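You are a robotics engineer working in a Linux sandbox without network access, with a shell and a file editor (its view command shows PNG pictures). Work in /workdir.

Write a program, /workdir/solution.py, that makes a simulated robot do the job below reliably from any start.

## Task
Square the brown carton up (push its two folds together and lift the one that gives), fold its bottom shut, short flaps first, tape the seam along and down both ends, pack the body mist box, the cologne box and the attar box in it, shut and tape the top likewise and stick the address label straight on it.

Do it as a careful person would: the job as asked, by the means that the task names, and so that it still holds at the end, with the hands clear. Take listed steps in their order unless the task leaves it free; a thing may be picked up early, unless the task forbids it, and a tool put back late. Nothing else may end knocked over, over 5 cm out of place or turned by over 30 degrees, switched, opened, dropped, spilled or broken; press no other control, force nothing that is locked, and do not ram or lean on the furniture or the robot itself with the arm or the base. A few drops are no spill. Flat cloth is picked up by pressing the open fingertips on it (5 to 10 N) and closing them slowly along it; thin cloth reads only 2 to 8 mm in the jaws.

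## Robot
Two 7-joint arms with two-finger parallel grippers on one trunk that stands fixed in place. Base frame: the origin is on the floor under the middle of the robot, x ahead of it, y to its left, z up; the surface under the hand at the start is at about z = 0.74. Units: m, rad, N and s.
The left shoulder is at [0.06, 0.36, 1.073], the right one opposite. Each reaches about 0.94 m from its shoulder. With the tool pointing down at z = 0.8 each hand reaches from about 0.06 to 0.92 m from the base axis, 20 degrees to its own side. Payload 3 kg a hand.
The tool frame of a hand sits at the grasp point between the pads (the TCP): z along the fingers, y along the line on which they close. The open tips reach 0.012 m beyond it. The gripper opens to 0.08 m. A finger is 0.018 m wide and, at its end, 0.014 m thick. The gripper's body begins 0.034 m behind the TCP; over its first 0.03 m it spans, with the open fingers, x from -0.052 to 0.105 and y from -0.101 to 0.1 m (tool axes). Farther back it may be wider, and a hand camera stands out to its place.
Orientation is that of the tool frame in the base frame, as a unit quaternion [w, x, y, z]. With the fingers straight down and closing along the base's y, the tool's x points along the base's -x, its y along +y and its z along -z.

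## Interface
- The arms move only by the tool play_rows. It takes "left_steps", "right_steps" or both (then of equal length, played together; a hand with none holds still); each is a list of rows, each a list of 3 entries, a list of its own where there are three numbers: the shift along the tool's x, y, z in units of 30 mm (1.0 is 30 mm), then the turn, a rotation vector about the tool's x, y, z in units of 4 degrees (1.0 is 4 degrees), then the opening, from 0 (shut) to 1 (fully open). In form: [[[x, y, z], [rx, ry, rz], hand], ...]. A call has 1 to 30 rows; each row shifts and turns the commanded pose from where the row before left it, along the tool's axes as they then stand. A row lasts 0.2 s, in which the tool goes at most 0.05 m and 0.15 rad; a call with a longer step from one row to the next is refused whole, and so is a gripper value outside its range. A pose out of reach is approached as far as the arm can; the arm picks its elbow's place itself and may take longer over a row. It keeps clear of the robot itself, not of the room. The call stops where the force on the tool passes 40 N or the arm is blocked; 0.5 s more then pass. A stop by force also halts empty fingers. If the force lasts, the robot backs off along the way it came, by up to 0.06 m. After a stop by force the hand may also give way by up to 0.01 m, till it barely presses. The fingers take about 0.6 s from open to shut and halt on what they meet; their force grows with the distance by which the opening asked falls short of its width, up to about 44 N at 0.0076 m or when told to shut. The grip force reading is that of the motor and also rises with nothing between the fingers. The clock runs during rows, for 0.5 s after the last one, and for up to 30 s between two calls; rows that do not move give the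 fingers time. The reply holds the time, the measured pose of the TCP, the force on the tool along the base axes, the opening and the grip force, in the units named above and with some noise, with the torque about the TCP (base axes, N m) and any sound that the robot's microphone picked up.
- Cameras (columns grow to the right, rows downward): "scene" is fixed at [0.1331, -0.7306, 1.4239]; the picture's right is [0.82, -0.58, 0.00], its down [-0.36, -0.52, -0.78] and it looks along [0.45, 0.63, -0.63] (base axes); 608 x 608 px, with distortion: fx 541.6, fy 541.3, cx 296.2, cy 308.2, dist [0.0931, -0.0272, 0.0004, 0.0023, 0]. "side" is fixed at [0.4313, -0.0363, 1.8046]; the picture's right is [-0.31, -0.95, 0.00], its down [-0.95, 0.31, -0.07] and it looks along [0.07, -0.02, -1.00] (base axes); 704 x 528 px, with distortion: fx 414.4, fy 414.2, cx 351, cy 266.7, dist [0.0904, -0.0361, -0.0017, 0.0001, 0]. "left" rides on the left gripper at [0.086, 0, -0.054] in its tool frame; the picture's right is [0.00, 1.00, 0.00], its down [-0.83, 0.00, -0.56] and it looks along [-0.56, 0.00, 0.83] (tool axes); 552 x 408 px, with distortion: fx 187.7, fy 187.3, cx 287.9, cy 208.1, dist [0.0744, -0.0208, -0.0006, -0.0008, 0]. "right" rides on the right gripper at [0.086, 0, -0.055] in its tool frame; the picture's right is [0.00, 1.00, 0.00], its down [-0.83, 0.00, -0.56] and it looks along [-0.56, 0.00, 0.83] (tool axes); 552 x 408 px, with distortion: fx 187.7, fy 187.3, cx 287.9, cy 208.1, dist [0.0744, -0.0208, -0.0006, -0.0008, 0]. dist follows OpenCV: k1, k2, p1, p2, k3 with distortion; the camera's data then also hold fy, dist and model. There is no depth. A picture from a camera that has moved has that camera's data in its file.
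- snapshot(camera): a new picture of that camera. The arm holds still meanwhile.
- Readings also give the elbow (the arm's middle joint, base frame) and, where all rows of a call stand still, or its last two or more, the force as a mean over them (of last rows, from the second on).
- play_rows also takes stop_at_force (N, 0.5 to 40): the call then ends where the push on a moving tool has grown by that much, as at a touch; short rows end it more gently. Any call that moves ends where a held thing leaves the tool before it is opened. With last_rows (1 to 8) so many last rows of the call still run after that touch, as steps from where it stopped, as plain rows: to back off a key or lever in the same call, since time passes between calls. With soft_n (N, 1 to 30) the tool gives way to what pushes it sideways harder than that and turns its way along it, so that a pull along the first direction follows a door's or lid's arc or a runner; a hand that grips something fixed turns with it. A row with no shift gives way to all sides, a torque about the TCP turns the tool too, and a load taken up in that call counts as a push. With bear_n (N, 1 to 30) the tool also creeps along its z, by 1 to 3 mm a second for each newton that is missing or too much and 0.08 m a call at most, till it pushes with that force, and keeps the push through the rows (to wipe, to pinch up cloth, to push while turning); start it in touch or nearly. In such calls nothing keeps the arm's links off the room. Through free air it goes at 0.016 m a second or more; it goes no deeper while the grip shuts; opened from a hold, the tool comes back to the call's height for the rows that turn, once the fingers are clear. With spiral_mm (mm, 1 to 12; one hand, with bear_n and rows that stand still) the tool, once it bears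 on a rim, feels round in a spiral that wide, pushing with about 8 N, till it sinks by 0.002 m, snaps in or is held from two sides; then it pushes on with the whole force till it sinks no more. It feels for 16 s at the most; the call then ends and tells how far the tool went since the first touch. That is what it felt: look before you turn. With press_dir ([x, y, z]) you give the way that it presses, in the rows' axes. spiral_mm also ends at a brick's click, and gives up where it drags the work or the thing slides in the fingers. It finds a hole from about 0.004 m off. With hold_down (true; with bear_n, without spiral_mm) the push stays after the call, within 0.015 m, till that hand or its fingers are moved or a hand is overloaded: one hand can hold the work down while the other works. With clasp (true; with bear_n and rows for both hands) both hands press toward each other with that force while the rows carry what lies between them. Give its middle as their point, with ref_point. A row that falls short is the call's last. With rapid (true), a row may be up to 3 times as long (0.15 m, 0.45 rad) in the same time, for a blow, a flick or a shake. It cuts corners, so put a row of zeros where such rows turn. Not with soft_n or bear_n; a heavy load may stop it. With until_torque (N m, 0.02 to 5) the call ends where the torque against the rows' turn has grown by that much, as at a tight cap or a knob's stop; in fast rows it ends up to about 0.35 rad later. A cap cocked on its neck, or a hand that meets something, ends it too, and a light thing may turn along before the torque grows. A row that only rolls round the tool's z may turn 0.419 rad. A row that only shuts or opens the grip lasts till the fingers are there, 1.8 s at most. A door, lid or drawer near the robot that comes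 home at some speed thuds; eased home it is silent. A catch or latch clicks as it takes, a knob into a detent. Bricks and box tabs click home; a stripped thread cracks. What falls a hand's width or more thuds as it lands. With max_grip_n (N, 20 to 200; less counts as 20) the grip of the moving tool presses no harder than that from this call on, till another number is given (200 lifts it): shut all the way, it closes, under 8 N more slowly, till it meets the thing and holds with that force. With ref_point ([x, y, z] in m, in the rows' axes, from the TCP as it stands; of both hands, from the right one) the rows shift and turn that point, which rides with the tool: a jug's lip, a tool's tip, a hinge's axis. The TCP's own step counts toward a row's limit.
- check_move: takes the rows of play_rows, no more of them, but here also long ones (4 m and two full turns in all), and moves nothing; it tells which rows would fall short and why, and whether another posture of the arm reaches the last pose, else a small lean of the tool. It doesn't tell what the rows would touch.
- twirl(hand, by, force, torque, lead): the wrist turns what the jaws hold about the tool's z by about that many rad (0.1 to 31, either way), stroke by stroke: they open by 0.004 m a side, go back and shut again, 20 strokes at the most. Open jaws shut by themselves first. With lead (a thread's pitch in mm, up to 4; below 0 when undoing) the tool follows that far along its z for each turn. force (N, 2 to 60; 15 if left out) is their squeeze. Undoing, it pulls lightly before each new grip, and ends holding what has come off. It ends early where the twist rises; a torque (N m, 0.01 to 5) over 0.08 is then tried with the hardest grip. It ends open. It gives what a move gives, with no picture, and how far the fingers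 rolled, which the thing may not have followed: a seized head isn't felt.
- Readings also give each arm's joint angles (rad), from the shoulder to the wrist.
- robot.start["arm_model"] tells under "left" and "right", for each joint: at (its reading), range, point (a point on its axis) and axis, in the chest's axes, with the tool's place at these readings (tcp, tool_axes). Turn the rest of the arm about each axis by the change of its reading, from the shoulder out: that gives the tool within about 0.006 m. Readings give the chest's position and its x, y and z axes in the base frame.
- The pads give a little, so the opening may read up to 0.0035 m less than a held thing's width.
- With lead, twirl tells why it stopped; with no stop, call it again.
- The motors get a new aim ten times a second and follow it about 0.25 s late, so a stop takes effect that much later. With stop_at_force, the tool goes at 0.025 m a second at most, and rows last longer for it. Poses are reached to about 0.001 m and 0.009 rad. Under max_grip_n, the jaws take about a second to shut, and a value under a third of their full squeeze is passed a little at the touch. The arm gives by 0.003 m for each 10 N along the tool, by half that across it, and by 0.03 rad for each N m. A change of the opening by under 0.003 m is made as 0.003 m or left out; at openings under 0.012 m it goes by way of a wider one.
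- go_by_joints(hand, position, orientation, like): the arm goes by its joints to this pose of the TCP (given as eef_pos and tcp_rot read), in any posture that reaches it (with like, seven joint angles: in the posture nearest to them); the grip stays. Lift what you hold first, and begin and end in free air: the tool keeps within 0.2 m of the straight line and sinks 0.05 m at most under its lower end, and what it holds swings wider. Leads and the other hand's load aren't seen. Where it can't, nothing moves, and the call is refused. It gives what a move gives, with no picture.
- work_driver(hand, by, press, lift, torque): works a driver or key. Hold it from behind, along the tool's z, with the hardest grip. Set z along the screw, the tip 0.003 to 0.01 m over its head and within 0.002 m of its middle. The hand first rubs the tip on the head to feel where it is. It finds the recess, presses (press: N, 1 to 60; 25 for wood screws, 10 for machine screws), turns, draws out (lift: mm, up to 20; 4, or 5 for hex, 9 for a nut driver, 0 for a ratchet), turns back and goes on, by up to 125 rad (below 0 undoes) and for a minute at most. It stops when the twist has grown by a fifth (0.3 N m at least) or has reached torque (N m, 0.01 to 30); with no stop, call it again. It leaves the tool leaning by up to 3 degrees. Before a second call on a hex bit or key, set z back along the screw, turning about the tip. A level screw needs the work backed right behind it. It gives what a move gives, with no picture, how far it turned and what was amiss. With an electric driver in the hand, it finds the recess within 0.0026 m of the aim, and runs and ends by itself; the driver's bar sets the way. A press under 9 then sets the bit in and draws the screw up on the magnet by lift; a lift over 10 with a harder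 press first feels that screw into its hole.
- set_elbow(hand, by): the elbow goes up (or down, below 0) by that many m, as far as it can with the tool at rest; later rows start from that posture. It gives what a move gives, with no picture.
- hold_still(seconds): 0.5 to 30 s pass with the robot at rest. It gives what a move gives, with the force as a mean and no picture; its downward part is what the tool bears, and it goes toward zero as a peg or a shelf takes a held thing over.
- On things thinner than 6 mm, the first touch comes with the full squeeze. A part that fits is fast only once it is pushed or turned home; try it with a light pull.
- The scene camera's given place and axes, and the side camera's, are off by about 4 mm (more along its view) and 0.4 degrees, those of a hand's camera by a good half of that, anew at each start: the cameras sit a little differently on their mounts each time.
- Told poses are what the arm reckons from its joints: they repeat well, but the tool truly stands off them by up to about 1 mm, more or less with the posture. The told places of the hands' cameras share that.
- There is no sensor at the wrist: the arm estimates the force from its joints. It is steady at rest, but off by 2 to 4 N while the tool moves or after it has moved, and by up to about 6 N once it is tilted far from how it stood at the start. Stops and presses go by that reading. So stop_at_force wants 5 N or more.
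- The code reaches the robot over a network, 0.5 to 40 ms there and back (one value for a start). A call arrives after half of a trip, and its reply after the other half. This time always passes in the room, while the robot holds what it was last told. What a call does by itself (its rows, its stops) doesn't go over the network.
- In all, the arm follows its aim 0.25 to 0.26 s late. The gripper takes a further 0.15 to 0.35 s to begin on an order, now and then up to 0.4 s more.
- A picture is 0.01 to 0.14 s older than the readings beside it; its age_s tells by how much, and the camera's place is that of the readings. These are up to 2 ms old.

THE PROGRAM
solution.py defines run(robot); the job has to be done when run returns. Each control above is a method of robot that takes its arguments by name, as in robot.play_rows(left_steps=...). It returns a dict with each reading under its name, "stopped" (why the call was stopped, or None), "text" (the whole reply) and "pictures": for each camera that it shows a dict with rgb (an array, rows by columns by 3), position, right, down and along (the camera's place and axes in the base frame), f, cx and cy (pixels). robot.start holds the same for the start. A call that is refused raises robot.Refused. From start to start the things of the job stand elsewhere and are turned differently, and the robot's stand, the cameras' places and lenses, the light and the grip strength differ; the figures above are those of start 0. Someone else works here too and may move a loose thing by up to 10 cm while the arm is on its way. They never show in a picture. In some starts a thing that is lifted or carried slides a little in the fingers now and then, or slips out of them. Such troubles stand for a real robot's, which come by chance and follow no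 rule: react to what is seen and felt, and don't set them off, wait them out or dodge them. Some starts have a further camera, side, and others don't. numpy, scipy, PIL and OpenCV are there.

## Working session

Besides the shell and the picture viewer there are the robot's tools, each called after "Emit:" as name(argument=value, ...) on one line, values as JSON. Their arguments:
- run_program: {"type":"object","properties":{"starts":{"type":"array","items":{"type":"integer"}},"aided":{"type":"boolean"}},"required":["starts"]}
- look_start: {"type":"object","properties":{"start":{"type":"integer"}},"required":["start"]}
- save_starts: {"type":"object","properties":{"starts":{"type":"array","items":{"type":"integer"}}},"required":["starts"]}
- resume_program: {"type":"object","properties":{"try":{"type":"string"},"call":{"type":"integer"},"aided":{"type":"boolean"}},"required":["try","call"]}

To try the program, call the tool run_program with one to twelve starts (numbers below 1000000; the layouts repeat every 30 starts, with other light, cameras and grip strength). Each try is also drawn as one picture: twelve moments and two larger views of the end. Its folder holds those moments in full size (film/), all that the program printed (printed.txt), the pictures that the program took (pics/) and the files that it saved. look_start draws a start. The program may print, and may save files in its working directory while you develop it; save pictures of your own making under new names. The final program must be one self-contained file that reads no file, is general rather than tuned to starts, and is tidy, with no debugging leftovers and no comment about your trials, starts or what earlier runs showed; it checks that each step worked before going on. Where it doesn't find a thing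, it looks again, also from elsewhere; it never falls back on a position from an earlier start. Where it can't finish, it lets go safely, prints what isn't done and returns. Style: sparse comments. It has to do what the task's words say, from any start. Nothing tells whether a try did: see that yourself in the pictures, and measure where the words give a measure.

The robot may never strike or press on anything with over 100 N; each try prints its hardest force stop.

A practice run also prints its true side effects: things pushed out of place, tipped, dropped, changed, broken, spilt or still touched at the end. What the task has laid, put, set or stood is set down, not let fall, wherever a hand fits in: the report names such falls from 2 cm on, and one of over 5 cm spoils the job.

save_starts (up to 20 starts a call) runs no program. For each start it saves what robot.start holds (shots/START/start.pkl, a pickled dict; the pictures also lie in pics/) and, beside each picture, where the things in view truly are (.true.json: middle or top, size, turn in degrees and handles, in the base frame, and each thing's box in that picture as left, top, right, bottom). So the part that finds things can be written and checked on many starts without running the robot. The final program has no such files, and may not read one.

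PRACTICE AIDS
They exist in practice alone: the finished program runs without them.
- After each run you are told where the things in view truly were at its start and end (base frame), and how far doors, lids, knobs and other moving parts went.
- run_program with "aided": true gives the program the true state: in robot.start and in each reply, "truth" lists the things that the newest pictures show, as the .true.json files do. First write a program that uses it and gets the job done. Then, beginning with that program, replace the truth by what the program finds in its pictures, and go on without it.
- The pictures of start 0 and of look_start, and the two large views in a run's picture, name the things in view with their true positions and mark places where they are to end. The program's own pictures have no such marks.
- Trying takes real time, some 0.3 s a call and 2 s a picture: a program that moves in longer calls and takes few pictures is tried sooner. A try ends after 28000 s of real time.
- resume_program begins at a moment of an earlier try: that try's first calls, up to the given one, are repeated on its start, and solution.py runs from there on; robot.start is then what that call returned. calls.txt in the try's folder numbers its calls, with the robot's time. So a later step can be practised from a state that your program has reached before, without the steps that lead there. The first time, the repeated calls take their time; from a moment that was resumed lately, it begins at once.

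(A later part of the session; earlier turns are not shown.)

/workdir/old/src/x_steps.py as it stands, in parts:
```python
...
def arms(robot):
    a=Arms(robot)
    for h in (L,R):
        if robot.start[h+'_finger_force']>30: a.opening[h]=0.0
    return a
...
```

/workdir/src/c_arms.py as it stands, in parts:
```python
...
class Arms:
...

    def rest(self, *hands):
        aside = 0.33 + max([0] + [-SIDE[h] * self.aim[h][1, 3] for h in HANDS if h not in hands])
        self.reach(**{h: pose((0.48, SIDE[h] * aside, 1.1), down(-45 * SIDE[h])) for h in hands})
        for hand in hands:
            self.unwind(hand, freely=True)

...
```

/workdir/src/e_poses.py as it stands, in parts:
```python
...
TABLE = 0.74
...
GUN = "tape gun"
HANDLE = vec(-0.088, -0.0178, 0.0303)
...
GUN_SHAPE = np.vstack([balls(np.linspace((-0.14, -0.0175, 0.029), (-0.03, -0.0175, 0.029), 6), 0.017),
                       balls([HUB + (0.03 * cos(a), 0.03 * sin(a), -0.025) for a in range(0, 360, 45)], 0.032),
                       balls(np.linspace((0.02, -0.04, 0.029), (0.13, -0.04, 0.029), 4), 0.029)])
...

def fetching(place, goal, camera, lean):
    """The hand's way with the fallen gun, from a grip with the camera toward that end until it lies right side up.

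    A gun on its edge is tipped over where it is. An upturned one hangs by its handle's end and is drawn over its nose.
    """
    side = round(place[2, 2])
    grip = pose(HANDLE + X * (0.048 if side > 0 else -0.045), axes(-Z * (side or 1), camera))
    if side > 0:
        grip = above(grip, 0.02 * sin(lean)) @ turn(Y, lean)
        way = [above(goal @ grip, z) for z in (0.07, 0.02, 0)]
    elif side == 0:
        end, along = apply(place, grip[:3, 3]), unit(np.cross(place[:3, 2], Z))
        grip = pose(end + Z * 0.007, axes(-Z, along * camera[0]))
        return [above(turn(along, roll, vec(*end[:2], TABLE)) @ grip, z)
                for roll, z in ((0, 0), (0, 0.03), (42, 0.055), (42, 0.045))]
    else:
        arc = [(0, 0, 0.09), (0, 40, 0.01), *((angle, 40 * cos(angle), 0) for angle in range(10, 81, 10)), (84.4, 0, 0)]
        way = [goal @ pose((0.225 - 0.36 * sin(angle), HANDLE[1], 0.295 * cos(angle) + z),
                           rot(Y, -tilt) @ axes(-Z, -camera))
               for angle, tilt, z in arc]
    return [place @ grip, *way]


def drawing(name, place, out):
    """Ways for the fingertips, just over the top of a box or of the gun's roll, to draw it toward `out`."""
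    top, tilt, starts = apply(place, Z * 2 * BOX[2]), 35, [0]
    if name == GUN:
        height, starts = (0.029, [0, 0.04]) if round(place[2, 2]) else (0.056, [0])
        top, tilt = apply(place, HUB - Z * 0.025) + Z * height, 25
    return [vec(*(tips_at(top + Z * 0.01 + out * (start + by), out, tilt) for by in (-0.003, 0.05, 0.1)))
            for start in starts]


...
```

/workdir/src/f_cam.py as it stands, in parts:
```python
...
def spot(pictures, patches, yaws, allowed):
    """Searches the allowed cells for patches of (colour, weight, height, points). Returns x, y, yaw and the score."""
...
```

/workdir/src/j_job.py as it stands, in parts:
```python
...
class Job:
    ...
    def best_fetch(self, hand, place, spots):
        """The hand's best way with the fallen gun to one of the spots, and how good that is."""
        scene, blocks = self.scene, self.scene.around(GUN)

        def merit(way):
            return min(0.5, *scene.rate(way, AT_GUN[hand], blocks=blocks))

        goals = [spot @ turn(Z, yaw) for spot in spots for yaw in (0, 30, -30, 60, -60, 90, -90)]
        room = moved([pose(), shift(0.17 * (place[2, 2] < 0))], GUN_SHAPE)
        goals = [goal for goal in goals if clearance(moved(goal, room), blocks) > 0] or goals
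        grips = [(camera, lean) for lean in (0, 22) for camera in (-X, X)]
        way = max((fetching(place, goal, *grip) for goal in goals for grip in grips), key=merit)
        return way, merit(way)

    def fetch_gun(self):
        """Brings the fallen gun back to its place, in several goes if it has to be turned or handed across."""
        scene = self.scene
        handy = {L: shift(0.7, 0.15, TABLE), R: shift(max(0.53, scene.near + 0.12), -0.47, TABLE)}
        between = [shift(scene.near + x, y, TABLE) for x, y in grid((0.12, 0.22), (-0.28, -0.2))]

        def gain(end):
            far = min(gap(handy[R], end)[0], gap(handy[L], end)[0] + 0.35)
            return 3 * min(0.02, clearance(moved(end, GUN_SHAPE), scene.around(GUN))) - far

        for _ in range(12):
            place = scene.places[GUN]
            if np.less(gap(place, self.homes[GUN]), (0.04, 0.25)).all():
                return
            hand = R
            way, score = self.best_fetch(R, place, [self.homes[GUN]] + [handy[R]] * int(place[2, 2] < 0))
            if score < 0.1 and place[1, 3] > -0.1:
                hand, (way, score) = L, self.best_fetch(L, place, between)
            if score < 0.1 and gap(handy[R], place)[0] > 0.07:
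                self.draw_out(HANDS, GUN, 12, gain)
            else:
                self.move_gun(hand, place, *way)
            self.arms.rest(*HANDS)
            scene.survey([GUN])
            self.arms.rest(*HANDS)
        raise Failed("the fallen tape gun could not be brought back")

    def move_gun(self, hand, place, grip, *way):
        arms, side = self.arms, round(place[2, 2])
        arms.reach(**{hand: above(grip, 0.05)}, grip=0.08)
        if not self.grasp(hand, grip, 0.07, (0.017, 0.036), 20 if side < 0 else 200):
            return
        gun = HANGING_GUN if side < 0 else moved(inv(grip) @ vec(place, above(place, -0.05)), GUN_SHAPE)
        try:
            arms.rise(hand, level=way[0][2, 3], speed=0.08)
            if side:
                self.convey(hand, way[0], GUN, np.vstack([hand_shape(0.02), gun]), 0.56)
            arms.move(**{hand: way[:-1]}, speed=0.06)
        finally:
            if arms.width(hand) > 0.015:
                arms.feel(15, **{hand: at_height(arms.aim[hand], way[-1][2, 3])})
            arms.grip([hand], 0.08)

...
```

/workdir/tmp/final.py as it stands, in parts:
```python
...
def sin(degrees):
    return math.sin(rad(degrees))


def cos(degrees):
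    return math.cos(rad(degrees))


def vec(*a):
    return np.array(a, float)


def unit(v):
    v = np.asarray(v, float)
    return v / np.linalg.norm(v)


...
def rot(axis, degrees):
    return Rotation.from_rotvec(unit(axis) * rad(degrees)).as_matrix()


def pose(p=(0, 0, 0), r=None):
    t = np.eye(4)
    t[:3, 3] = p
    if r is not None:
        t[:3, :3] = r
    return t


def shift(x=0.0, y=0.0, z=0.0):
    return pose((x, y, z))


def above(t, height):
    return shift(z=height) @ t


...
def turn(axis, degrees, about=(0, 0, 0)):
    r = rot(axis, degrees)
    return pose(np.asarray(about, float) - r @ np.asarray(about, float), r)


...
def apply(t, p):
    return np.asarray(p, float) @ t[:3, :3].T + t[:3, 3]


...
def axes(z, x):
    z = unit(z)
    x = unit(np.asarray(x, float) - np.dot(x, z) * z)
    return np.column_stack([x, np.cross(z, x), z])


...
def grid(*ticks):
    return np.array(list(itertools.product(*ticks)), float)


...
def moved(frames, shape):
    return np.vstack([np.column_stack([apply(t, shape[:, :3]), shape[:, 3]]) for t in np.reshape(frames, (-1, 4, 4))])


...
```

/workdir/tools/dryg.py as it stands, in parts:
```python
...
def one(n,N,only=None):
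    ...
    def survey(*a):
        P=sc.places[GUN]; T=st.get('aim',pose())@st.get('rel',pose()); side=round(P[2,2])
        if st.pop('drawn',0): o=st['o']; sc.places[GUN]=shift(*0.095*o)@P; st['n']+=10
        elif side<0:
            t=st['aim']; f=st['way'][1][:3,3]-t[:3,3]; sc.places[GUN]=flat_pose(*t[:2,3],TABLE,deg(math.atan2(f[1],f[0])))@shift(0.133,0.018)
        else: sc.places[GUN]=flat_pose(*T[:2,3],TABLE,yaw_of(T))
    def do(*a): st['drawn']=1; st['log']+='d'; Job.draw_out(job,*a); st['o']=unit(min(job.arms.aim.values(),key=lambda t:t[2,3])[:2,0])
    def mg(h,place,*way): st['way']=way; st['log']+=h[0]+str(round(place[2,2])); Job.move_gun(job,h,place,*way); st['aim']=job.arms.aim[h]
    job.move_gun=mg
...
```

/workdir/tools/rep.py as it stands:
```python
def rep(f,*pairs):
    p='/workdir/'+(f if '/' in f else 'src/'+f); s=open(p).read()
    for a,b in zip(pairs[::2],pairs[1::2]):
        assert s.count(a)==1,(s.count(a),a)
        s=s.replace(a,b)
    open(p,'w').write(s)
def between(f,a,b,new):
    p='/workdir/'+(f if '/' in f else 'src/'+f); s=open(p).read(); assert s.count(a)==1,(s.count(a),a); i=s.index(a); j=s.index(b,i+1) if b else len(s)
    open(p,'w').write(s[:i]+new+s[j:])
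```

View /workdir/runs/086_start157/film.png

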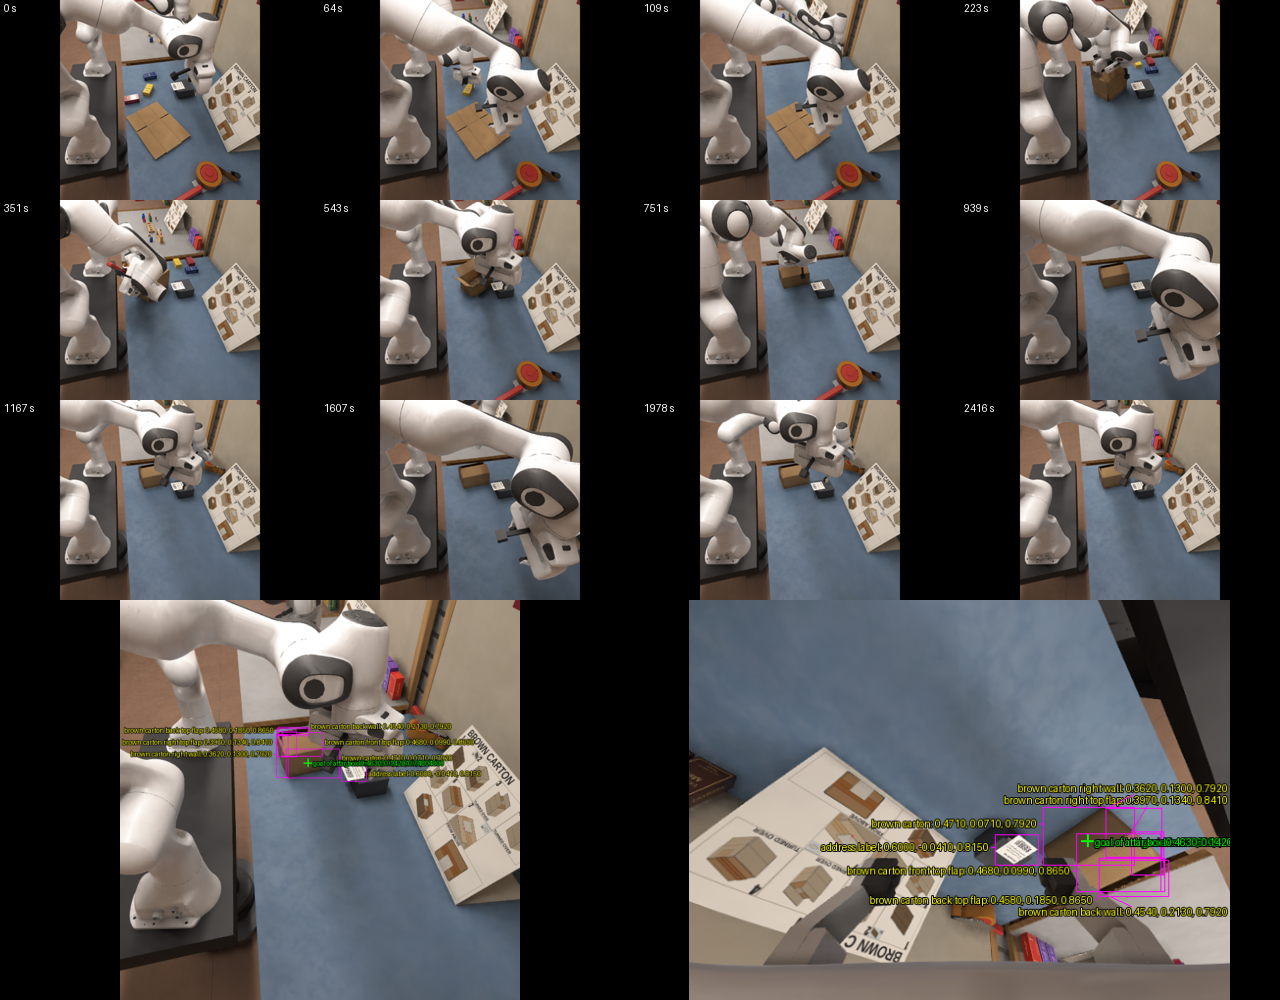

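```bash
cd /workdir && ./e.sh <<'E'
between('e_poses.py','def fetching(','def drawing(','''def fetching(place, goal, camera, lean):
    """The hand's way with the fallen gun to the goal, from a grip with the camera toward that end.

    A gun on its edge is tipped over where it is. To be turned over, it hangs by its handle and is drawn over its nose.
    """
    side = round(place[2, 2])
    if side == 0:
        end, along = apply(place, HANDLE - X * 0.045), unit(np.cross(place[:3, 2], Z))
        grip = pose(end + Z * 0.007, axes(-Z, along * camera[0]))
        return [above(turn(along, roll, vec(*end[:2], TABLE)) @ grip, z)
                for roll, z in ((0, 0), (0, 0.03), (42, 0.055), (42, 0.045))]
    if side == round(goal[2, 2]):
        grip = pose(HANDLE + (0.048, 0, 0.02 * side * sin(lean)), axes(-Z * side, camera)) @ turn(Y, lean)
        return [place @ grip, *(above(goal @ grip, z) for z in (0.07, 0.02, 0))]
    arc = [(0, 0, 0.09), (0, 40, 0.01), *((angle, 40 * cos(angle), 0) for angle in range(10, 81, 10)), (84.4, 0, 0)]
    return [place @ pose(HANDLE - X * 0.045, axes(Z, camera))] + [
        goal @ pose((0.225 - 0.36 * sin(angle), HANDLE[1], 0.295 * cos(angle) + z), rot(Y, -tilt) @ axes(-Z, -camera))
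        for angle, tilt, z in arc]


''')
rep('c_arms.py','''    def rest(self, *hands):
        aside = 0.33 + max([0] + [''','''    def rest(self, *hands, aside=0.0):
        aside = 0.33 + max([aside] + [''')
rep('j_job.py','''        goals = [spot @ turn(Z, yaw) for spot in spots for yaw in (0, 30, -30, 60, -60, 90, -90)]
        room = moved([pose(), shift(0.17 * (place[2, 2] < 0))], GUN_SHAPE)
''','''        goals = [turn(Z, yaw, spot[:3, 3]) @ spot for spot in spots for yaw in (0, 30, -30, 60, -60, 90, -90)]
        room = moved([pose(), shift(0.17 * (place[2, 2] < 0 < spots[0][2, 2]))], GUN_SHAPE)
''','''        between = [shift(scene.near + x, y, TABLE) for x, y in grid((0.12, 0.22), (-0.28, -0.2))]
''','''        between = grid(scene.near + vec(0.12, 0.22), (-0.28, -0.2))
''','''                hand, (way, score) = L, self.best_fetch(L, place, between)
''','''                spots = [shift(*spot - place[:2, 3]) @ place for spot in between]
                hand, (way, score) = L, self.best_fetch(L, place, spots)
            self.arms.rest(R, aside=0.28)
''','''        arms, side = self.arms, round(place[2, 2])
''','''        arms, hanging = self.arms, hand == R and place[2, 2] < -0.5
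''','20 if side < 0 else 200','20 if hanging else 200','HANGING_GUN if side < 0 else','HANGING_GUN if hanging else','''            if side:
''','''            if round(place[2, 2]):
''')
E
python3 - <<'E'
s=open('/workdir/tools/dryg.py').read()
s=s.replace("        elif side<0:\n","        elif side<0 and st['h']==L: sc.places[GUN]=T\n        elif side<0:\n").replace("st['way']=way;","st['way']=way; st['h']=h;")
open('/workdir/tools/dryg.py','w').write(s)
E
cat e.sh; sed -n 126,150p src/e_poses.py | head -5; awk 'length>120{print FILENAME": "FNR}' src/[a-w]_*.py; time XR=.6,.97 YR=-.1,.3 OMP_NUM_THREADS=1 timeout 570 python3 tools/dryg.py 10 7 0 20 13 2>&1 | tail -40
```

```text
#!/bin/bash
cd /workdir; (cat tools/rep.py; cat) | python3
            for part, z in [(0.25, 0), (0.5, 0), (0.8, 0)] * (roll > 0) + [(1, 0.02)]]


def fetching(place, goal, camera, lean):
    """The hand's way with the fallen gun to the goal, from a grip with the camera toward that end.
== side 1 3 of 18
20/8 side 1 (0.94,-0.02,11) dr1  draw_out:266<fg l.REACH | draw_out:267<fg l.REACH | draw_out:268<fg l.REACH
13/5 side 1 (0.95,0.16,-16) dl1r1  draw_out:266<fg l.REACH | draw_out:267<fg l.REACH | draw_out:268<fg l.REACH
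13/7 side 1 (0.95,0.25,-46) dl1r1  draw_out:266<fg l.REACH | draw_out:267<fg l.REACH | draw_out:268<fg l.REACH
== side 0 2 of 4
7/3 side 0 (0.83,0.30,-102) dddddddddddd FAILED 
0/9 side 0 (0.95,0.05,-142) dddddddddddd FAILED draw_out:266<fg l.REACH | draw_out:267<fg l.REACH | draw_out:268<fg l.REACH
== side -1 1 of 18
20/4 side -1 (0.83,0.09,-73) l-1r-1  fg:321 l.REACH
real	3m8.597s
user	5m17.679s
sys	0m0.242s
```

```bash
cd /workdir && cat mk.sh t.sh tmp/hook.py; cat src/dev.py; cat tools/rep.py
```

```text
#!/bin/bash
# mk.sh "py settings" [rundir step] : dev build; prints the call number to resume from
cd /workdir; cat src/[a-w]_*.py src/dev.py > solution.py; echo "$1" >> solution.py
if [ -n "$2" ]; then python3 - <<F
import zlib,base64,pickle,glob
d=glob.glob('runs/$2*')[0]; b=open(f'{d}/state{$3:02d}.z','rb').read(); print(d,'call',pickle.loads(zlib.decompress(b))['n']); open('solution.py','a').write(f'_RESUME={base64.b64encode(b)!r}\n')
F
fi
python3 -m py_compile solution.py
#!/bin/bash
# troubles of a run
cd /workdir; W=400 ./l.sh '^!|== done' $1 | grep -vE "^!#[0-9]+ (put\.|pack ).*force on the tool changed|^!#[0-9]+ [a-z_./J]+ [LR][^a-z]*(w[0-9]* *)?([LR][^a-z]*(w[0-9]* *)?)?hardest" | sed -E "s/hand out of reach, approached as far as the arm can/OOR/; s/; the comma.*(one|far a?|as far) +\|/ |/; s/stopped in row [0-9]+ \((left|right) hand\): //; s/the held thing left the tool(; the comman?)?/SLIP/" | cut -c1-${W:-150}
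def test(job):
    arms, scene = job.arms, job.scene
    job.look(); home = scene.places[GUN]; lf = scene.places['leaflet']
    for k, target in enumerate(((0.69, -0.38, -168), (0.62, -0.5, -170))):
        log('== target', target)
        job.homes[GUN] = home; arms.rest(*HANDS)
        place = job.hover(GUN, lambda at: {R: above(at @ GUN_GRIP, 0.14)}) @ turn(X, 180, HANDLE)
        goal = flat_pose(*target[:2], TABLE, target[2])
        grip, *way = max((fetching(place, goal, c, 0) for c in (-X, X)), key=lambda w: scene.rate(w, AT_GUN, blocks=scene.around(GUN)).min())
        try:
            if k == 0:
                arms.reach(right=above(grip, 0.05), grip=0.08); job.grasp(R, grip, 0.07, (0.017, 0.036), 20)
                arms.rise(R, level=way[0][2, 3], speed=0.08); arms.travel(right=way[0]); arms.move(right=way, speed=0.06)
                arms.grip([R], 0.08); job.back_off(); scene.survey([GUN], [R])
            for to in ((0.4, -0.45), (0.7, -0.7)) if k == 0 else ((0.5, -0.2), (0.3, -0.3)):
                log('== draw', to)
                job.draw_out([R], GUN, 12, lambda end: -math.dist(end[:2, 3], to)); scene.survey([GUN], [R])
        except Failed as e: log('!setup', e)
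        job.back_off()
        job.lost = [GUN]; job.attempt(job.find_lost); job.attempt(job.tidy_gun)
try: test(job)
except Exception as e: log('!CRASH', _tb.format_exc()[-300:])


# ---- DEV
import time as _time, pickle as _pickle, sys as _sys, traceback as _tb, zlib as _z, base64 as _b64
np.set_printoptions(precision=4, suppress=True, linewidth=200)
_LOG = open("log.txt", "w"); _REC = open("rec.pkl", "wb"); _T0 = _time.time()
_RESUME = _HOOK = None; _UPTO = 99; _STRICT = False; _FAILS = 4; _PEEK = ()
def log(*a):
    print(*a, file=_LOG); _LOG.flush()
def _where(n=2):
    f = _sys._getframe(); out = []
    while f:
        if isinstance(f.f_locals.get('self'), (Job, Roller, Scene)) and f.f_code.co_name not in ('attempt', 'shoot') and f.f_code.co_name[0] not in '_<': out.append(f.f_code.co_name)
        f = f.f_back
    return '.'.join(out[:n])
class Spy:
    def __init__(s, robot):
        s._r = robot; s.start = robot.start; s.Refused = robot.Refused; s.n = s.fails = 0; s.truth = {}; s.fresh = set(); s.seen = {}; s.k = 0; s.last = robot.start; s.take(robot.start); s.brief(); s.tag = ''
    def take(s, r):
        if r.get("truth"):
            s.fresh = set()
            for t in r["truth"]:
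                n = t["name"].replace("brown carton ", ""); s.truth[n] = t; s.fresh.add(n)
    def __getattr__(s, name):
        f = getattr(s._r, name)
        def g(**kw):
            s.n += 1
            try: r = f(**kw)
            except s.Refused as e:
                log(f"!#{s.n} {name} REFUSED {e}"); raise
            s.take(r)
            if "clock" in r:
                s.last = r; w = _where()
                _pickle.dump((name, kw, {**{k: v for k, v in r.items() if k != "pictures"}, 'call': s.n, 'where': w}), _REC); _REC.flush()
                extra = [l[:140] for l in r["text"].split("\n") if not l.startswith(("left_", "right_", "chest", "clock", "left joints", "right joints", "stops so far"))]
                hs = [h for h in (L, R) if h + "_steps" in kw or kw.get("hand") == h] or [L, R]
                bad = any(not e.startswith('heard') or 'thud' in e for e in extra)
                log(f"{'!' * bad}#{s.n} {w}{'/J' * (name == 'go_by_joints')} t={r['clock']}", *[f"{h[0].upper()}{r[h+'_eef_pos']} F{np.round(r[h+'_wrist_force']).astype(int).tolist()} w{r[h+'_grip_width']}".replace(", ", ",") for h in hs], *extra, s.brief())
            return r
        return g
    def brief(s):
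        out = []
        for n in sorted(s.fresh, key=lambda n: n.split()[1:2] + [n]):
            t = s.truth[n]
            if "now" in t: k, x, v = "".join(w[0] for w in n.split()[:2]), vec(t['now'] / 2.5), f"{t['now']:.0f}"
            else:
                c = t.get('centre', t.get('top')); k = n.replace("brown ", "").replace("red tape ", "").replace("address ", "")[:6]
                x = vec(*np.array(c) / 0.0015, t.get('yaw', 0) / 1.5, t.get('tilt', 0) / 1.5); v = f"{np.round(np.array(c) * 1000).astype(int).tolist()}y{t.get('yaw'):.0f}t{t.get('tilt')}".replace(" ", "")
            if k in ("bw", "lw", "inside"):
                if k == "inside" or "right wall" in s.fresh: continue
                a = t['now'] if k == 'lw' else 180 - t['now']; k, x, v = "rw", vec(a / 2.5), f"{a:.0f}"
            if n in ("label feeder", "carton leaflet"): k = n[-6:]
            if k not in s.seen: s.seen[k] = x
            if np.abs(s.seen[k] - x).max() > 1: out.append(f"{k}={v}"); s.seen[k] = x
        return "| " + " ".join(out) if out else ""
    def snapshot(s, camera, tag=None):
        r = s.__getattr__("snapshot")(camera=camera); p = dict(r["pictures"][camera]); s.k += 1; tag = tag or _where()
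        name = f"d{s.k:03d}_{tag}_{camera}"
        cv2.imwrite(name + ".png", p.pop("rgb")[:, :, ::-1]); p["truth"] = dict(s.truth); p["fresh"] = set(s.fresh); p["call"] = s.n
        if camera in HANDS: p['tool'] = s.job.arms.measured(camera); p['opening'] = s.job.arms.width(camera); sc = s.job.scene; p['belief'] = (sc.carton, sc.skew, sc.flaps.copy(), dict(sc.places))
        _pickle.dump(p, open(name + ".pkl", "wb")); log("pic", s.k, tag, camera, s.brief())
        return r
def _true(T, n):
    k = {'flat carton': 'brown carton', 'tape gun': 'red tape gun', 'label': 'address label', 'leaflet': 'carton leaflet'}.get(n, n)
    if k not in T: return None
    F = flat_pose(*T[k]['centre'], T[k]['yaw'] + 90 * ('box' in n))
    return F @ shift(0.07) if n == 'flat carton' else F
def _fmt(K): return f'({K[0,3]:.3f},{K[1,3]:.3f},{yaw_of(K):.0f})'
def _err(K, T): return '' if T is None else f' err {(K[0,3]-T[0,3])*1000:.0f},{(K[1,3]-T[1,3])*1000:.0f},{wrap(yaw_of(K)-yaw_of(T),180):.1f}'
_see, _see_carton, _fit, _spot = Scene.see, Scene.see_carton, fit, spot; _Q = []
def fit(*a):
    r = _fit(*a); _Q.append(f'{r[1]:.2f}'); return r
def spot(*a):
    r = _spot(*a); _Q.append(f's{r[1]:.2f}'); return r
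def _see2(self, name, *a, **k):
    _Q.clear(); r = _see(self, name, *a, **k)
    log('@see', name, *_Q, _fmt(self.places[name]) + _err(self.places[name], _true(self.arms.robot.truth, name)) if r else 'NOT SEEN'); return r
def _see_carton2(self, *a, **k):
    _Q.clear(); r = _see_carton(self, *a, **k); t = self.arms.robot.truth.get('brown carton')
    log('@carton', self.arms.robot.k, *_Q, _fmt(self.carton) + _err(self.carton, t and flat_pose(*t['centre'], t['yaw']) @ shift(-0.07 * sin(self.arms.robot.truth['right wall']['now'] - 90), math.copysign(0.0717, t['centre'][2] - 0.83))) + f' skew {self.skew:.0f} {self.flaps.round().astype(int).tolist()}' if r else 'NOT SEEN'); return r
Scene.see, Scene.see_carton = _see2, _see_carton2
def _watch(n):
    f = getattr(Scene, n)
    def g(self, *a):
        _Q.clear(); r = f(self, *a); log('@' + n, self.arms.robot.k, *[x for x in a if isinstance(x, str)], *_Q[-2:], _fmt(r) if np.ndim(r) else r); return r
    setattr(Scene, n, g)
for _n in 'still_there', 'between_hands', 'is_taped', 'is_packed', 'see_label', 'gun_sits_right': _watch(_n)
_let_go = Job.let_go
def _let_go2(self):
    e = _sys.exc_info()[1]
    log('!FAILED', str(e)[:70], *[f.name for f in _tb.extract_tb(e.__traceback__) if f.name not in ('attempt', 'need', 'play', 'check', 'move')]); self.arms.robot.snapshot('scene', 'fail')
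    self.arms.robot.fails += 1
    if _STRICT or self.arms.robot.fails > _FAILS: raise KeyError(e)
    _let_go(self)
Job.let_go = _let_go2
def run(robot):
    spy = Spy(robot); first = 0
    if _RESUME:
        st = _pickle.loads(_z.decompress(_b64.b64decode(_RESUME))); spy.start = st['start']; first = st['k']; spy.n = st['n']; spy.truth = st['truth']; spy.seen = st['seen']
    job = spy.job = Job(spy)
    if _RESUME:
        job.__dict__.update(st['job']); job.scene.__dict__.update(st['scene']); job.arms.__dict__.update(st['arms'])
    if _HOOK: job.arms.last = robot.start; job.arms.aim = {h: job.arms.measured(h) for h in HANDS}; job.arms.opening = {h: job.arms.width(h) for h in HANDS}; exec(_HOOK)
    strip = lambda r: {k: v for k, v in r.items() if k not in ('pictures', 'truth')}
    for k, (name, step) in list(enumerate(job.steps()))[first:_UPTO]:
        job.arms.last = strip(job.arms.last); but = lambda o, *n: {a: b for a, b in o.__dict__.items() if a not in n}
        open(f'state{k:02d}.z', 'wb').write(_z.compress(_pickle.dumps(dict(k=k, n=spy.n, start=strip(spy.start), truth=spy.truth, seen=spy.seen, job=but(job, 'arms', 'scene'), scene=but(job.scene, 'arms'), arms=but(job.arms, 'robot', 'chains')))))
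        log(f'== {k} {name} call {spy.n} real {_time.time() - _T0:.0f}', *([s[0] + _fmt(v) for s, v in job.stands.items()] if k == 1 else []))
        try: job.attempt(step)
        except (Failed, KeyError, robot.Refused) as e:
            print('Stopped at', k, name, str(e)[:100]); log('!STOP', k, repr(e)[:100]); return
        except Exception:
            log('!CRASH', _tb.format_exc()); raise
        if k in _PEEK: spy.snapshot('scene', f'after{k}')
    job.arms.rest(*HANDS); log('== done real', round(_time.time() - _T0))
def rep(f,*pairs):
    p='/workdir/'+(f if '/' in f else 'src/'+f); s=open(p).read()
    for a,b in zip(pairs[::2],pairs[1::2]):
        assert s.count(a)==1,(s.count(a),a)
        s=s.replace(a,b)
    open(p,'w').write(s)
def between(f,a,b,new):
    p='/workdir/'+(f if '/' in f else 'src/'+f); s=open(p).read(); assert s.count(a)==1,(s.count(a),a); i=s.index(a); j=s.index(b,i+1) if b else len(s)
    open(p,'w').write(s[:i]+new+s[j:])
```

```bash
cd /workdir && time OMP_NUM_THREADS=1 timeout 570 python3 tools/dryg.py 14 3 9 26 17 2>&1 | tail -40
```

```text
== side 1 2 of 21
3/2 side 1 (0.90,-0.45,-307) ddr1  draw_out:265<fg r.finger-leaflet=-14 | draw_out:266<fg r.body-leaflet=-36 r.finger-leaflet=-23 | draw_out:267<fg r.body-leaflet=-36 r.finger-leaflet=-19 | 
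26/3 side 1 (0.70,0.20,-93) dddddddddddd FAILED 
== side 0 3 of 8
9/4 side 0 (0.92,0.29,-222) dddddddddddd FAILED 
9/6 side 0 (0.49,0.26,-132) l0r1  move_gun:328<fg r.neck~neck=-31 r.body~body=-22 | convey:426<move_gun r.neck~neck=-28 | convey:428<move_gun r.body~body=-15
9/10 side 0 (0.77,0.09,-101) dddddddddddd FAILED 
== side -1 1 of 27
26/4 side -1 (0.84,0.23,-198) dddddddddddd FAILED 
real	2m33.837s
user	4m58.732s
sys	0m0.242s
```

```bash
cd /workdir && ./e.sh <<'E'
rep('j_job.py','if score < 0.1 and place[1, 3] > -0.1:','if place[1, 3] > (-0.1 if score < 0.1 else 0.1):')
E
./mk.sh "_FAILS=10" && cp -r src bak/src_087 && echo ok
```

```text
ok
```

Emit:
run_program(starts=[157,110,117,150], aided=true)

```text
start 157: the program ran to its end; ended at 1275 s after 708 calls; force stops 0; side effects: attar box was let fall 2 cm into its place; picture: runs/087_start157/film.png
truly, at the start (base frame, m): body mist box middle [0.273, -0.051, 0.758], turned -86.0 degrees; brown carton inside top [0.331, -0.25, 0.813], turned -66.0 degrees; cologne box middle [0.4, 0.021, 0.758], turned -27.0 degrees; attar box middle [0.437, 0.181, 0.758], turned -83.0 degrees; address label middle [0.6, -0.041, 0.815], turned -88.0 degrees; brown carton back top flap middle [0.507, -0.324, 0.751], turned to 0.0 degrees (shut 90.0, open 0.0); brown carton right top flap middle [0.516, -0.353, 0.744], turned to -0.0 degrees (shut 90.0, open 0.0); label feeder middle [0.643, -0.039, 0.777], turned -88.0 degrees; brown carton back wall middle [0.429, -0.359, 0.751], turned to 178.0 degrees (shut 90.0, open 0.0); brown carton right wall middle [0.441, -0.387, 0.744], turned to 2.0 degrees (shut 90.0, open 0.0); carton leaflet middle [0.845, -0.322, 0.873], turned -94.0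 degrees; brown carton front top flap middle [0.45, -0.196, 0.742], turned to 0.0 degrees (shut 90.0, open 0.0); brown carton left top flap middle [0.435, -0.17, 0.748], turned to 0.0 degrees (shut 90.0, open 0.0); brown carton back bottom flap middle [0.35, -0.394, 0.751], turned to 0.0 degrees (shut 90.0, open 0.0); brown carton right bottom flap middle [0.366, -0.42, 0.744], turned to -0.0 degrees (shut 90.0, open 0.0); brown carton left wall middle [0.359, -0.204, 0.748], turned to 2.0 degrees (shut 90.0, open 0.0)
truly, at the end (base frame, m): brown carton middle [0.472, 0.071, 0.792], turned -173.0 degrees; body mist box middle [0.406, 0.144, 0.765], turned -175.0 degrees; brown carton inside top [0.464, 0.142, 0.748], turned -173.0 degrees; cologne box middle [0.518, 0.156, 0.765], turned -166.0 degrees; attar box middle [0.46, 0.152, 0.761], turned -173.0 degrees; address label middle [0.468, 0.111, 0.845], turned -85.0 degrees; brown carton back top flap middle [0.46, 0.178, 0.843], turned to 90.3 degrees (shut 90.0, open 0.0); brown carton left top flap middle [0.53, 0.15, 0.839], turned to 89.9 degrees (shut 90.0, open 0.0); brown carton back wall middle [0.456, 0.214, 0.792], turned to 90.1 degrees (shut 90.0, open 0.0); brown carton right top flap middle [0.398, 0.135, 0.839], turned to 89.9 degrees (shut 90.0, open 0.0); brown carton front top flap middle [0.468, 0.107, 0.843], turned to 90.3 degrees (shut 90.0, open 0.0); brown carton left wall middle [0.565, 0.154, 0.792], turned to 89.9 degrees (shut 90.0, open 0.0); brown carton right wall middle [0.363, 0.131, 0.792], turned to 89.9 degrees (shut 90.0, open 0.0); brown carton back bottom flap middle [0.46, 0.178, 0.742], turned to 90.0 degrees (shut 90.0, open 0.0); brown carton left bottom flap middle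 [0.53, 0.15, 0.745], turned to 89.7 degrees (shut 90.0, open 0.0); brown carton front bottom flap middle [0.468, 0.107, 0.742], turned to 90.0 degrees (shut 90.0, open 0.0)
truly, parts that move: brown carton back top flap turns from 90 (shut) to 0 (open) degrees: 0 at the start, -78.8 to 90.3 on the way, 90.3 at the end; brown carton right top flap turns from 90 (shut) to 0 (open) degrees: -0 at the start, -98.3 to 140.7 on the way, 89.9 at the end; brown carton back wall turns from 90 (shut) to 0 (open) degrees: 178 at the start, 45 to 178 on the way, 90.1 at the end; brown carton right wall turns from 90 (shut) to 0 (open) degrees: 2 at the start, 2 to 135 on the way, 89.9 at the end; brown carton front top flap turns from 90 (shut) to 0 (open) degrees: 0 at the start, -79 to 90.4 on the way, 90.3 at the end; brown carton left top flap turns from 90 (shut) to 0 (open) degrees: 0 at the start, -96.1 to 140.7 on the way, 89.9 at the end; brown carton back bottom flap turns from 90 (shut) to 0 (open) degrees: 0 at the start, 0 to 90.4 on the way, 90 at the end; brown carton right bottom flap turns from 90 (shut) to 0 (open) degrees: -0 at the start, -0 to 155.3 on the way, 89.8 at the end

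start 110: the program ran to its end; ended at 1019 s after 553 calls; force stops 0; side effects: none; picture: runs/087_start110/film.png
truly, at the start (base frame, m): brown carton middle [0.4, -0.184, 0.742], turned -87.0 degrees; body mist box middle [0.384, 0.006, 0.758], turned 175.0 degrees; brown carton inside top [0.355, -0.187, 0.813], turned -87.0 degrees; cologne box middle [0.557, 0.024, 0.758], turned -87.0 degrees; attar box middle [0.533, 0.162, 0.758], turned -67.0 degrees; address label middle [0.658, -0.17, 0.815], turned -99.0 degrees; brown carton back top flap middle [0.493, -0.319, 0.751], turned to 0.0 degrees (shut 90.0, open 0.0); brown carton right top flap middle [0.491, -0.35, 0.744], turned to -0.0 degrees (shut 90.0, open 0.0); brown carton back wall middle [0.407, -0.324, 0.751], turned to 178.0 degrees (shut 90.0, open 0.0); brown carton right wall middle [0.409, -0.354, 0.744], turned to 2.0 degrees (shut 90.0, open 0.0); brown carton front top flap middle [0.486, -0.18, 0.742], turned to 0.0 degrees (shut 90.0, open 0.0); brown carton left top flap middle [0.48, -0.15, 0.748], turned to 0.0 degrees (shut 90.0, open 0.0); label feeder middle [0.701, -0.177, 0.777], turned -99.0 degrees; brown carton back bottom flap middle [0.321, -0.328, 0.751], turned to 0.0 degrees (shut 90.0, open 0.0); brown carton left wall middle [0.398, -0.154, 0.748], turned to 2.0 degrees (shut 90.0, open 0.0); brown carton right bottom flap middle [0.326, -0.358, 0.744], turned to -0.0 degrees (shut 90.0, open 0.0)
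truly, at the end (base frame, m): brown carton middle [0.514, 0.017, 0.792], turned -176.0 degrees; body mist box middle [0.454, 0.094, 0.765], turned 1.0 degrees; brown carton inside top [0.509, 0.089, 0.748], turned -176.0 degrees; cologne box middle [0.565, 0.097, 0.765], turned -172.0 degrees; attar box middle [0.507, 0.099, 0.761], turned 3.0 degrees; address label middle [0.514, 0.057, 0.845], turned -87.0 degrees; brown carton back top flap middle [0.507, 0.125, 0.843], turned to 90.3 degrees (shut 90.0, open 0.0); brown carton back wall middle [0.505, 0.161, 0.792], turned to 90.0 degrees (shut 90.0, open 0.0); brown carton right top flap middle [0.443, 0.084, 0.839], turned to 90.0 degrees (shut 90.0, open 0.0); brown carton left top flap middle [0.575, 0.094, 0.839], turned to 90.0 degrees (shut 90.0, open 0.0); brown carton front top flap middle [0.512, 0.053, 0.843], turned to 90.3 degrees (shut 90.0, open 0.0); brown carton right wall middle [0.408, 0.082, 0.792], turned to 90.0 degrees (shut 90.0, open 0.0); brown carton left wall middle [0.611, 0.096, 0.792], turned to 90.0 degrees (shut 90.0, open 0.0); brown carton back bottom flap middle [0.507, 0.125, 0.742], turned to 90.0 degrees (shut 90.0, open 0.0); label feeder middle [0.701, -0.177, 0.777], turned -99.0 degrees; brown carton left bottom flap middle [0.575, 0.094, 0.745], turned to 89.7 degrees (shut 90.0, open 0.0)
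truly, parts that move: brown carton back top flap turns from 90 (shut) to 0 (open) degrees: 0 at the start, -79.5 to 90.3 on the way, 90.3 at the end; brown carton right top flap turns from 90 (shut) to 0 (open) degrees: -0 at the start, -97.8 to 140.5 on the way, 90 at the end; brown carton back wall turns from 90 (shut) to 0 (open) degrees: 178 at the start, 45 to 178 on the way, 90 at the end; brown carton right wall turns from 90 (shut) to 0 (open) degrees: 2 at the start, 2 to 135 on the way, 90 at the end; brown carton front top flap turns from 90 (shut) to 0 (open) degrees: 0 at the start, -77.5 to 90.3 on the way, 90.3 at the end; brown carton left top flap turns from 90 (shut) to 0 (open) degrees: 0 at the start, -97.1 to 140.7 on the way, 90 at the end; brown carton back bottom flap turns from 90 (shut) to 0 (open) degrees: 0 at the start, -1.4 to 90.3 on the way, 90 at the end; brown carton left wall turns from 90 (shut) to 0 (open) degrees: 2 at the start, 2 to 135 on the way, 90 at the end

start 117: the program ran to its end; ended at 1114 s after 641 calls; force stops 0; side effects: none; picture: runs/087_start117/film.png
truly, at the start (base frame, m): brown carton middle [0.42, -0.178, 0.742], turned -66.0 degrees; body mist box middle [0.481, 0.156, 0.758], turned -20.0 degrees; brown carton inside top [0.379, -0.196, 0.813], turned -66.0 degrees; cologne box middle [0.364, 0.192, 0.758], turned -170.0 degrees; attar box middle [0.486, 0.021, 0.758], turned 97.0 degrees; address label middle [0.634, 0.032, 0.815], turned -118.0 degrees; brown carton back top flap middle [0.556, -0.269, 0.751], turned to 0.0 degrees (shut 90.0, open 0.0); brown carton back wall middle [0.478, -0.305, 0.751], turned to 178.0 degrees (shut 90.0, open 0.0); label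 feeder middle [0.672, 0.012, 0.777], turned -118.0 degrees; brown carton right wall middle [0.49, -0.333, 0.744], turned to 2.0 degrees (shut 90.0, open 0.0); brown carton back bottom flap middle [0.399, -0.341, 0.751], turned to 0.0 degrees (shut 90.0, open 0.0); brown carton right bottom flap middle [0.415, -0.366, 0.744], turned to -0.0 degrees (shut 90.0, open 0.0); brown carton front top flap middle [0.498, -0.142, 0.742], turned to 0.0 degrees (shut 90.0, open 0.0); brown carton left top flap middle [0.482, -0.116, 0.748], turned to 0.0 degrees (shut 90.0, open 0.0); brown carton left wall middle [0.407, -0.15, 0.748], turned to 2.0 degrees (shut 90.0, open 0.0); brown carton front bottom flap middle [0.341, -0.213, 0.742], turned to 0.0 degrees (shut 90.0, open 0.0)
truly, at the end (base frame, m): brown carton middle [0.477, 0.071, 0.792], turned -173.0 degrees; body mist box middle [0.414, 0.145, 0.765], turned 5.0 degrees; brown carton inside top [0.468, 0.142, 0.748], turned -173.0 degrees; cologne box middle [0.524, 0.152, 0.765], turned -167.0 degrees; attar box middle [0.761, 0.185, 0.758], turned -90.0 degrees; address label middle [0.472, 0.109, 0.845], turned -86.0 degrees; brown carton back top flap middle [0.464, 0.178, 0.843], turned to 90.3 degrees (shut 90.0, open 0.0); brown carton left top flap middle [0.534, 0.15, 0.839], turned to 89.9 degrees (shut 90.0, open 0.0); brown carton back wall middle [0.46, 0.213, 0.792], turned to 90.1 degrees (shut 90.0, open 0.0); brown carton right top flap middle [0.403, 0.134, 0.839], turned to 89.9 degrees (shut 90.0, open 0.0); brown carton front top flap middle [0.473, 0.106, 0.843], turned to 90.3 degrees (shut 90.0, open 0.0); brown carton left wall middle [0.57, 0.154, 0.792], turned to 89.9 degrees (shut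 90.0, open 0.0); brown carton right wall middle [0.367, 0.13, 0.792], turned to 89.9 degrees (shut 90.0, open 0.0); brown carton back bottom flap middle [0.464, 0.178, 0.742], turned to 90.0 degrees (shut 90.0, open 0.0); brown carton left bottom flap middle [0.534, 0.15, 0.745], turned to 89.7 degrees (shut 90.0, open 0.0); red tape gun middle [0.581, -0.541, 0.769], turned -4.0 degrees
truly, parts that move: brown carton back top flap turns from 90 (shut) to 0 (open) degrees: 0 at the start, -79.1 to 90.4 on the way, 90.3 at the end; brown carton back wall turns from 90 (shut) to 0 (open) degrees: 178 at the start, 45 to 178 on the way, 90.1 at the end; brown carton right wall turns from 90 (shut) to 0 (open) degrees: 2 at the start, 2 to 135 on the way, 89.9 at the end; brown carton back bottom flap turns from 90 (shut) to 0 (open) degrees: 0 at the start, -0.1 to 90.4 on the way, 90 at the end; brown carton right bottom flap turns from 90 (shut) to 0 (open) degrees: -0 at the start, -0 to 155 on the way, 89.8 at the end; brown carton front top flap turns from 90 (shut) to 0 (open) degrees: 0 at the start, -79.7 to 90.3 on the way, 90.3 at the end; brown carton left top flap turns from 90 (shut) to 0 (open) degrees: 0 at the start, -96.9 to 140.7 on the way, 89.9 at the end; brown carton left wall turns from 90 (shut) to 0 (open) degrees: 2 at the start, 2 to 135 on the way, 89.9 at the end

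start 150: the program ran to its end; ended at 974 s after 535 calls; force stops 0; side effects: cologne box was let fall 2 cm into its place; picture: runs/087_start150/film.png
truly, at the start (base frame, m): brown carton middle [0.498, -0.147, 0.742], turned -76.0 degrees; body mist box middle [0.406, 0.089, 0.758], turned -33.0 degrees; brown carton inside top [0.455, -0.158, 0.813], turned -76.0 degrees; cologne box middle [0.665, 0.143, 0.758], turned -73.0 degrees; attar box middle [0.525, 0.048, 0.758], turned 152.0 degrees; address label middle [0.636, -0.085, 0.815], turned -77.0 degrees; brown carton back wall middle [0.533, -0.283, 0.751], turned to 178.0 degrees (shut 90.0, open 0.0); brown carton back bottom flap middle [0.449, -0.304, 0.751], turned to 0.0 degrees (shut 90.0, open 0.0); brown carton right wall middle [0.54, -0.312, 0.744], turned to 2.0 degrees (shut 90.0, open 0.0); brown carton right bottom flap middle [0.46, -0.332, 0.744], turned to -0.0 degrees (shut 90.0, open 0.0); brown carton back top flap middle [0.616, -0.262, 0.751], turned to 0.0 degrees (shut 90.0, open 0.0); brown carton right top flap middle [0.62, -0.292, 0.744], turned to -0.0 degrees (shut 90.0, open 0.0); brown carton front bottom flap middle [0.415, -0.169, 0.742], turned to 0.0 degrees (shut 90.0, open 0.0); brown carton left wall middle [0.491, -0.118, 0.748], turned to 2.0 degrees (shut 90.0, open 0.0); brown carton left bottom flap middle [0.411, -0.138, 0.748], turned to 0.0 degrees (shut 90.0, open 0.0); brown carton front top flap middle [0.582, -0.126, 0.742], turned to 0.0 degrees (shut 90.0, open 0.0)
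truly, at the end (base frame, m): brown carton middle [0.515, 0.017, 0.792], turned -176.0 degrees; body mist box middle [0.457, 0.09, 0.765], turned -178.0 degrees; brown carton inside top [0.51, 0.089, 0.748], turned -176.0 degrees; cologne box middle [0.566, 0.093, 0.765], turned 8.0 degrees; attar box middle [0.51, 0.101, 0.761], turned -176.0 degrees; address label middle [0.513, 0.055, 0.845], turned -86.0 degrees; brown carton back top flap middle [0.508, 0.125, 0.843], turned to 90.3 degrees (shut 90.0, open 0.0); brown carton back wall middle [0.505, 0.161, 0.792], turned to 90.1 degrees (shut 90.0, open 0.0); brown carton right top flap middle [0.444, 0.084, 0.839], turned to 90.0 degrees (shut 90.0, open 0.0); red tape gun middle [0.473, -0.479, 0.769], turned 12.0 degrees; brown carton left top flap middle [0.576, 0.093, 0.839], turned to 90.0 degrees (shut 90.0, open 0.0); brown carton front top flap middle [0.513, 0.053, 0.843], turned to 90.3 degrees (shut 90.0, open 0.0); brown carton right wall middle [0.409, 0.082, 0.792], turned to 89.9 degrees (shut 90.0, open 0.0); brown carton left wall middle [0.612, 0.096, 0.792], turned to 89.9 degrees (shut 90.0, open 0.0); brown carton back bottom flap middle [0.508, 0.125, 0.742], turned to 90.0 degrees (shut 90.0, open 0.0); brown carton left bottom flap middle [0.576, 0.093, 0.745], turned to 89.7 degrees (shut 90.0, open 0.0)
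truly, parts that move: brown carton back wall turns from 90 (shut) to 0 (open) degrees: 178 at the start, 45 to 178 on the way, 90.1 at the end; brown carton back bottom flap turns from 90 (shut) to 0 (open) degrees: 0 at the start, 0 to 90.4 on the way, 90 at the end; brown carton right wall turns from 90 (shut) to 0 (open) degrees: 2 at the start, 2 to 135 on the way, 89.9 at the end; brown carton right bottom flap turns from 90 (shut) to 0 (open) degrees: -0 at the start, -0 to 153.7 on the way, 89.7 at the end; brown carton back top flap turns from 90 (shut) to 0 (open) degrees: 0 at the start, -79.3 to 90.3 on the way, 90.3 at the end; brown carton right top flap turns from 90 (shut) to 0 (open) degrees: -0 at the start, -98.8 to 140.6 on the way, 90 at the end; brown carton front bottom flap turns from 90 (shut) to 0 (open) degrees: 0 at the start, 0 to 90.4 on the way, 90 at the end; brown carton left wall turns from 90 (shut) to 0 (open) degrees: 2 at the start, 2 to 135 on the way, 89.9 at the end
```

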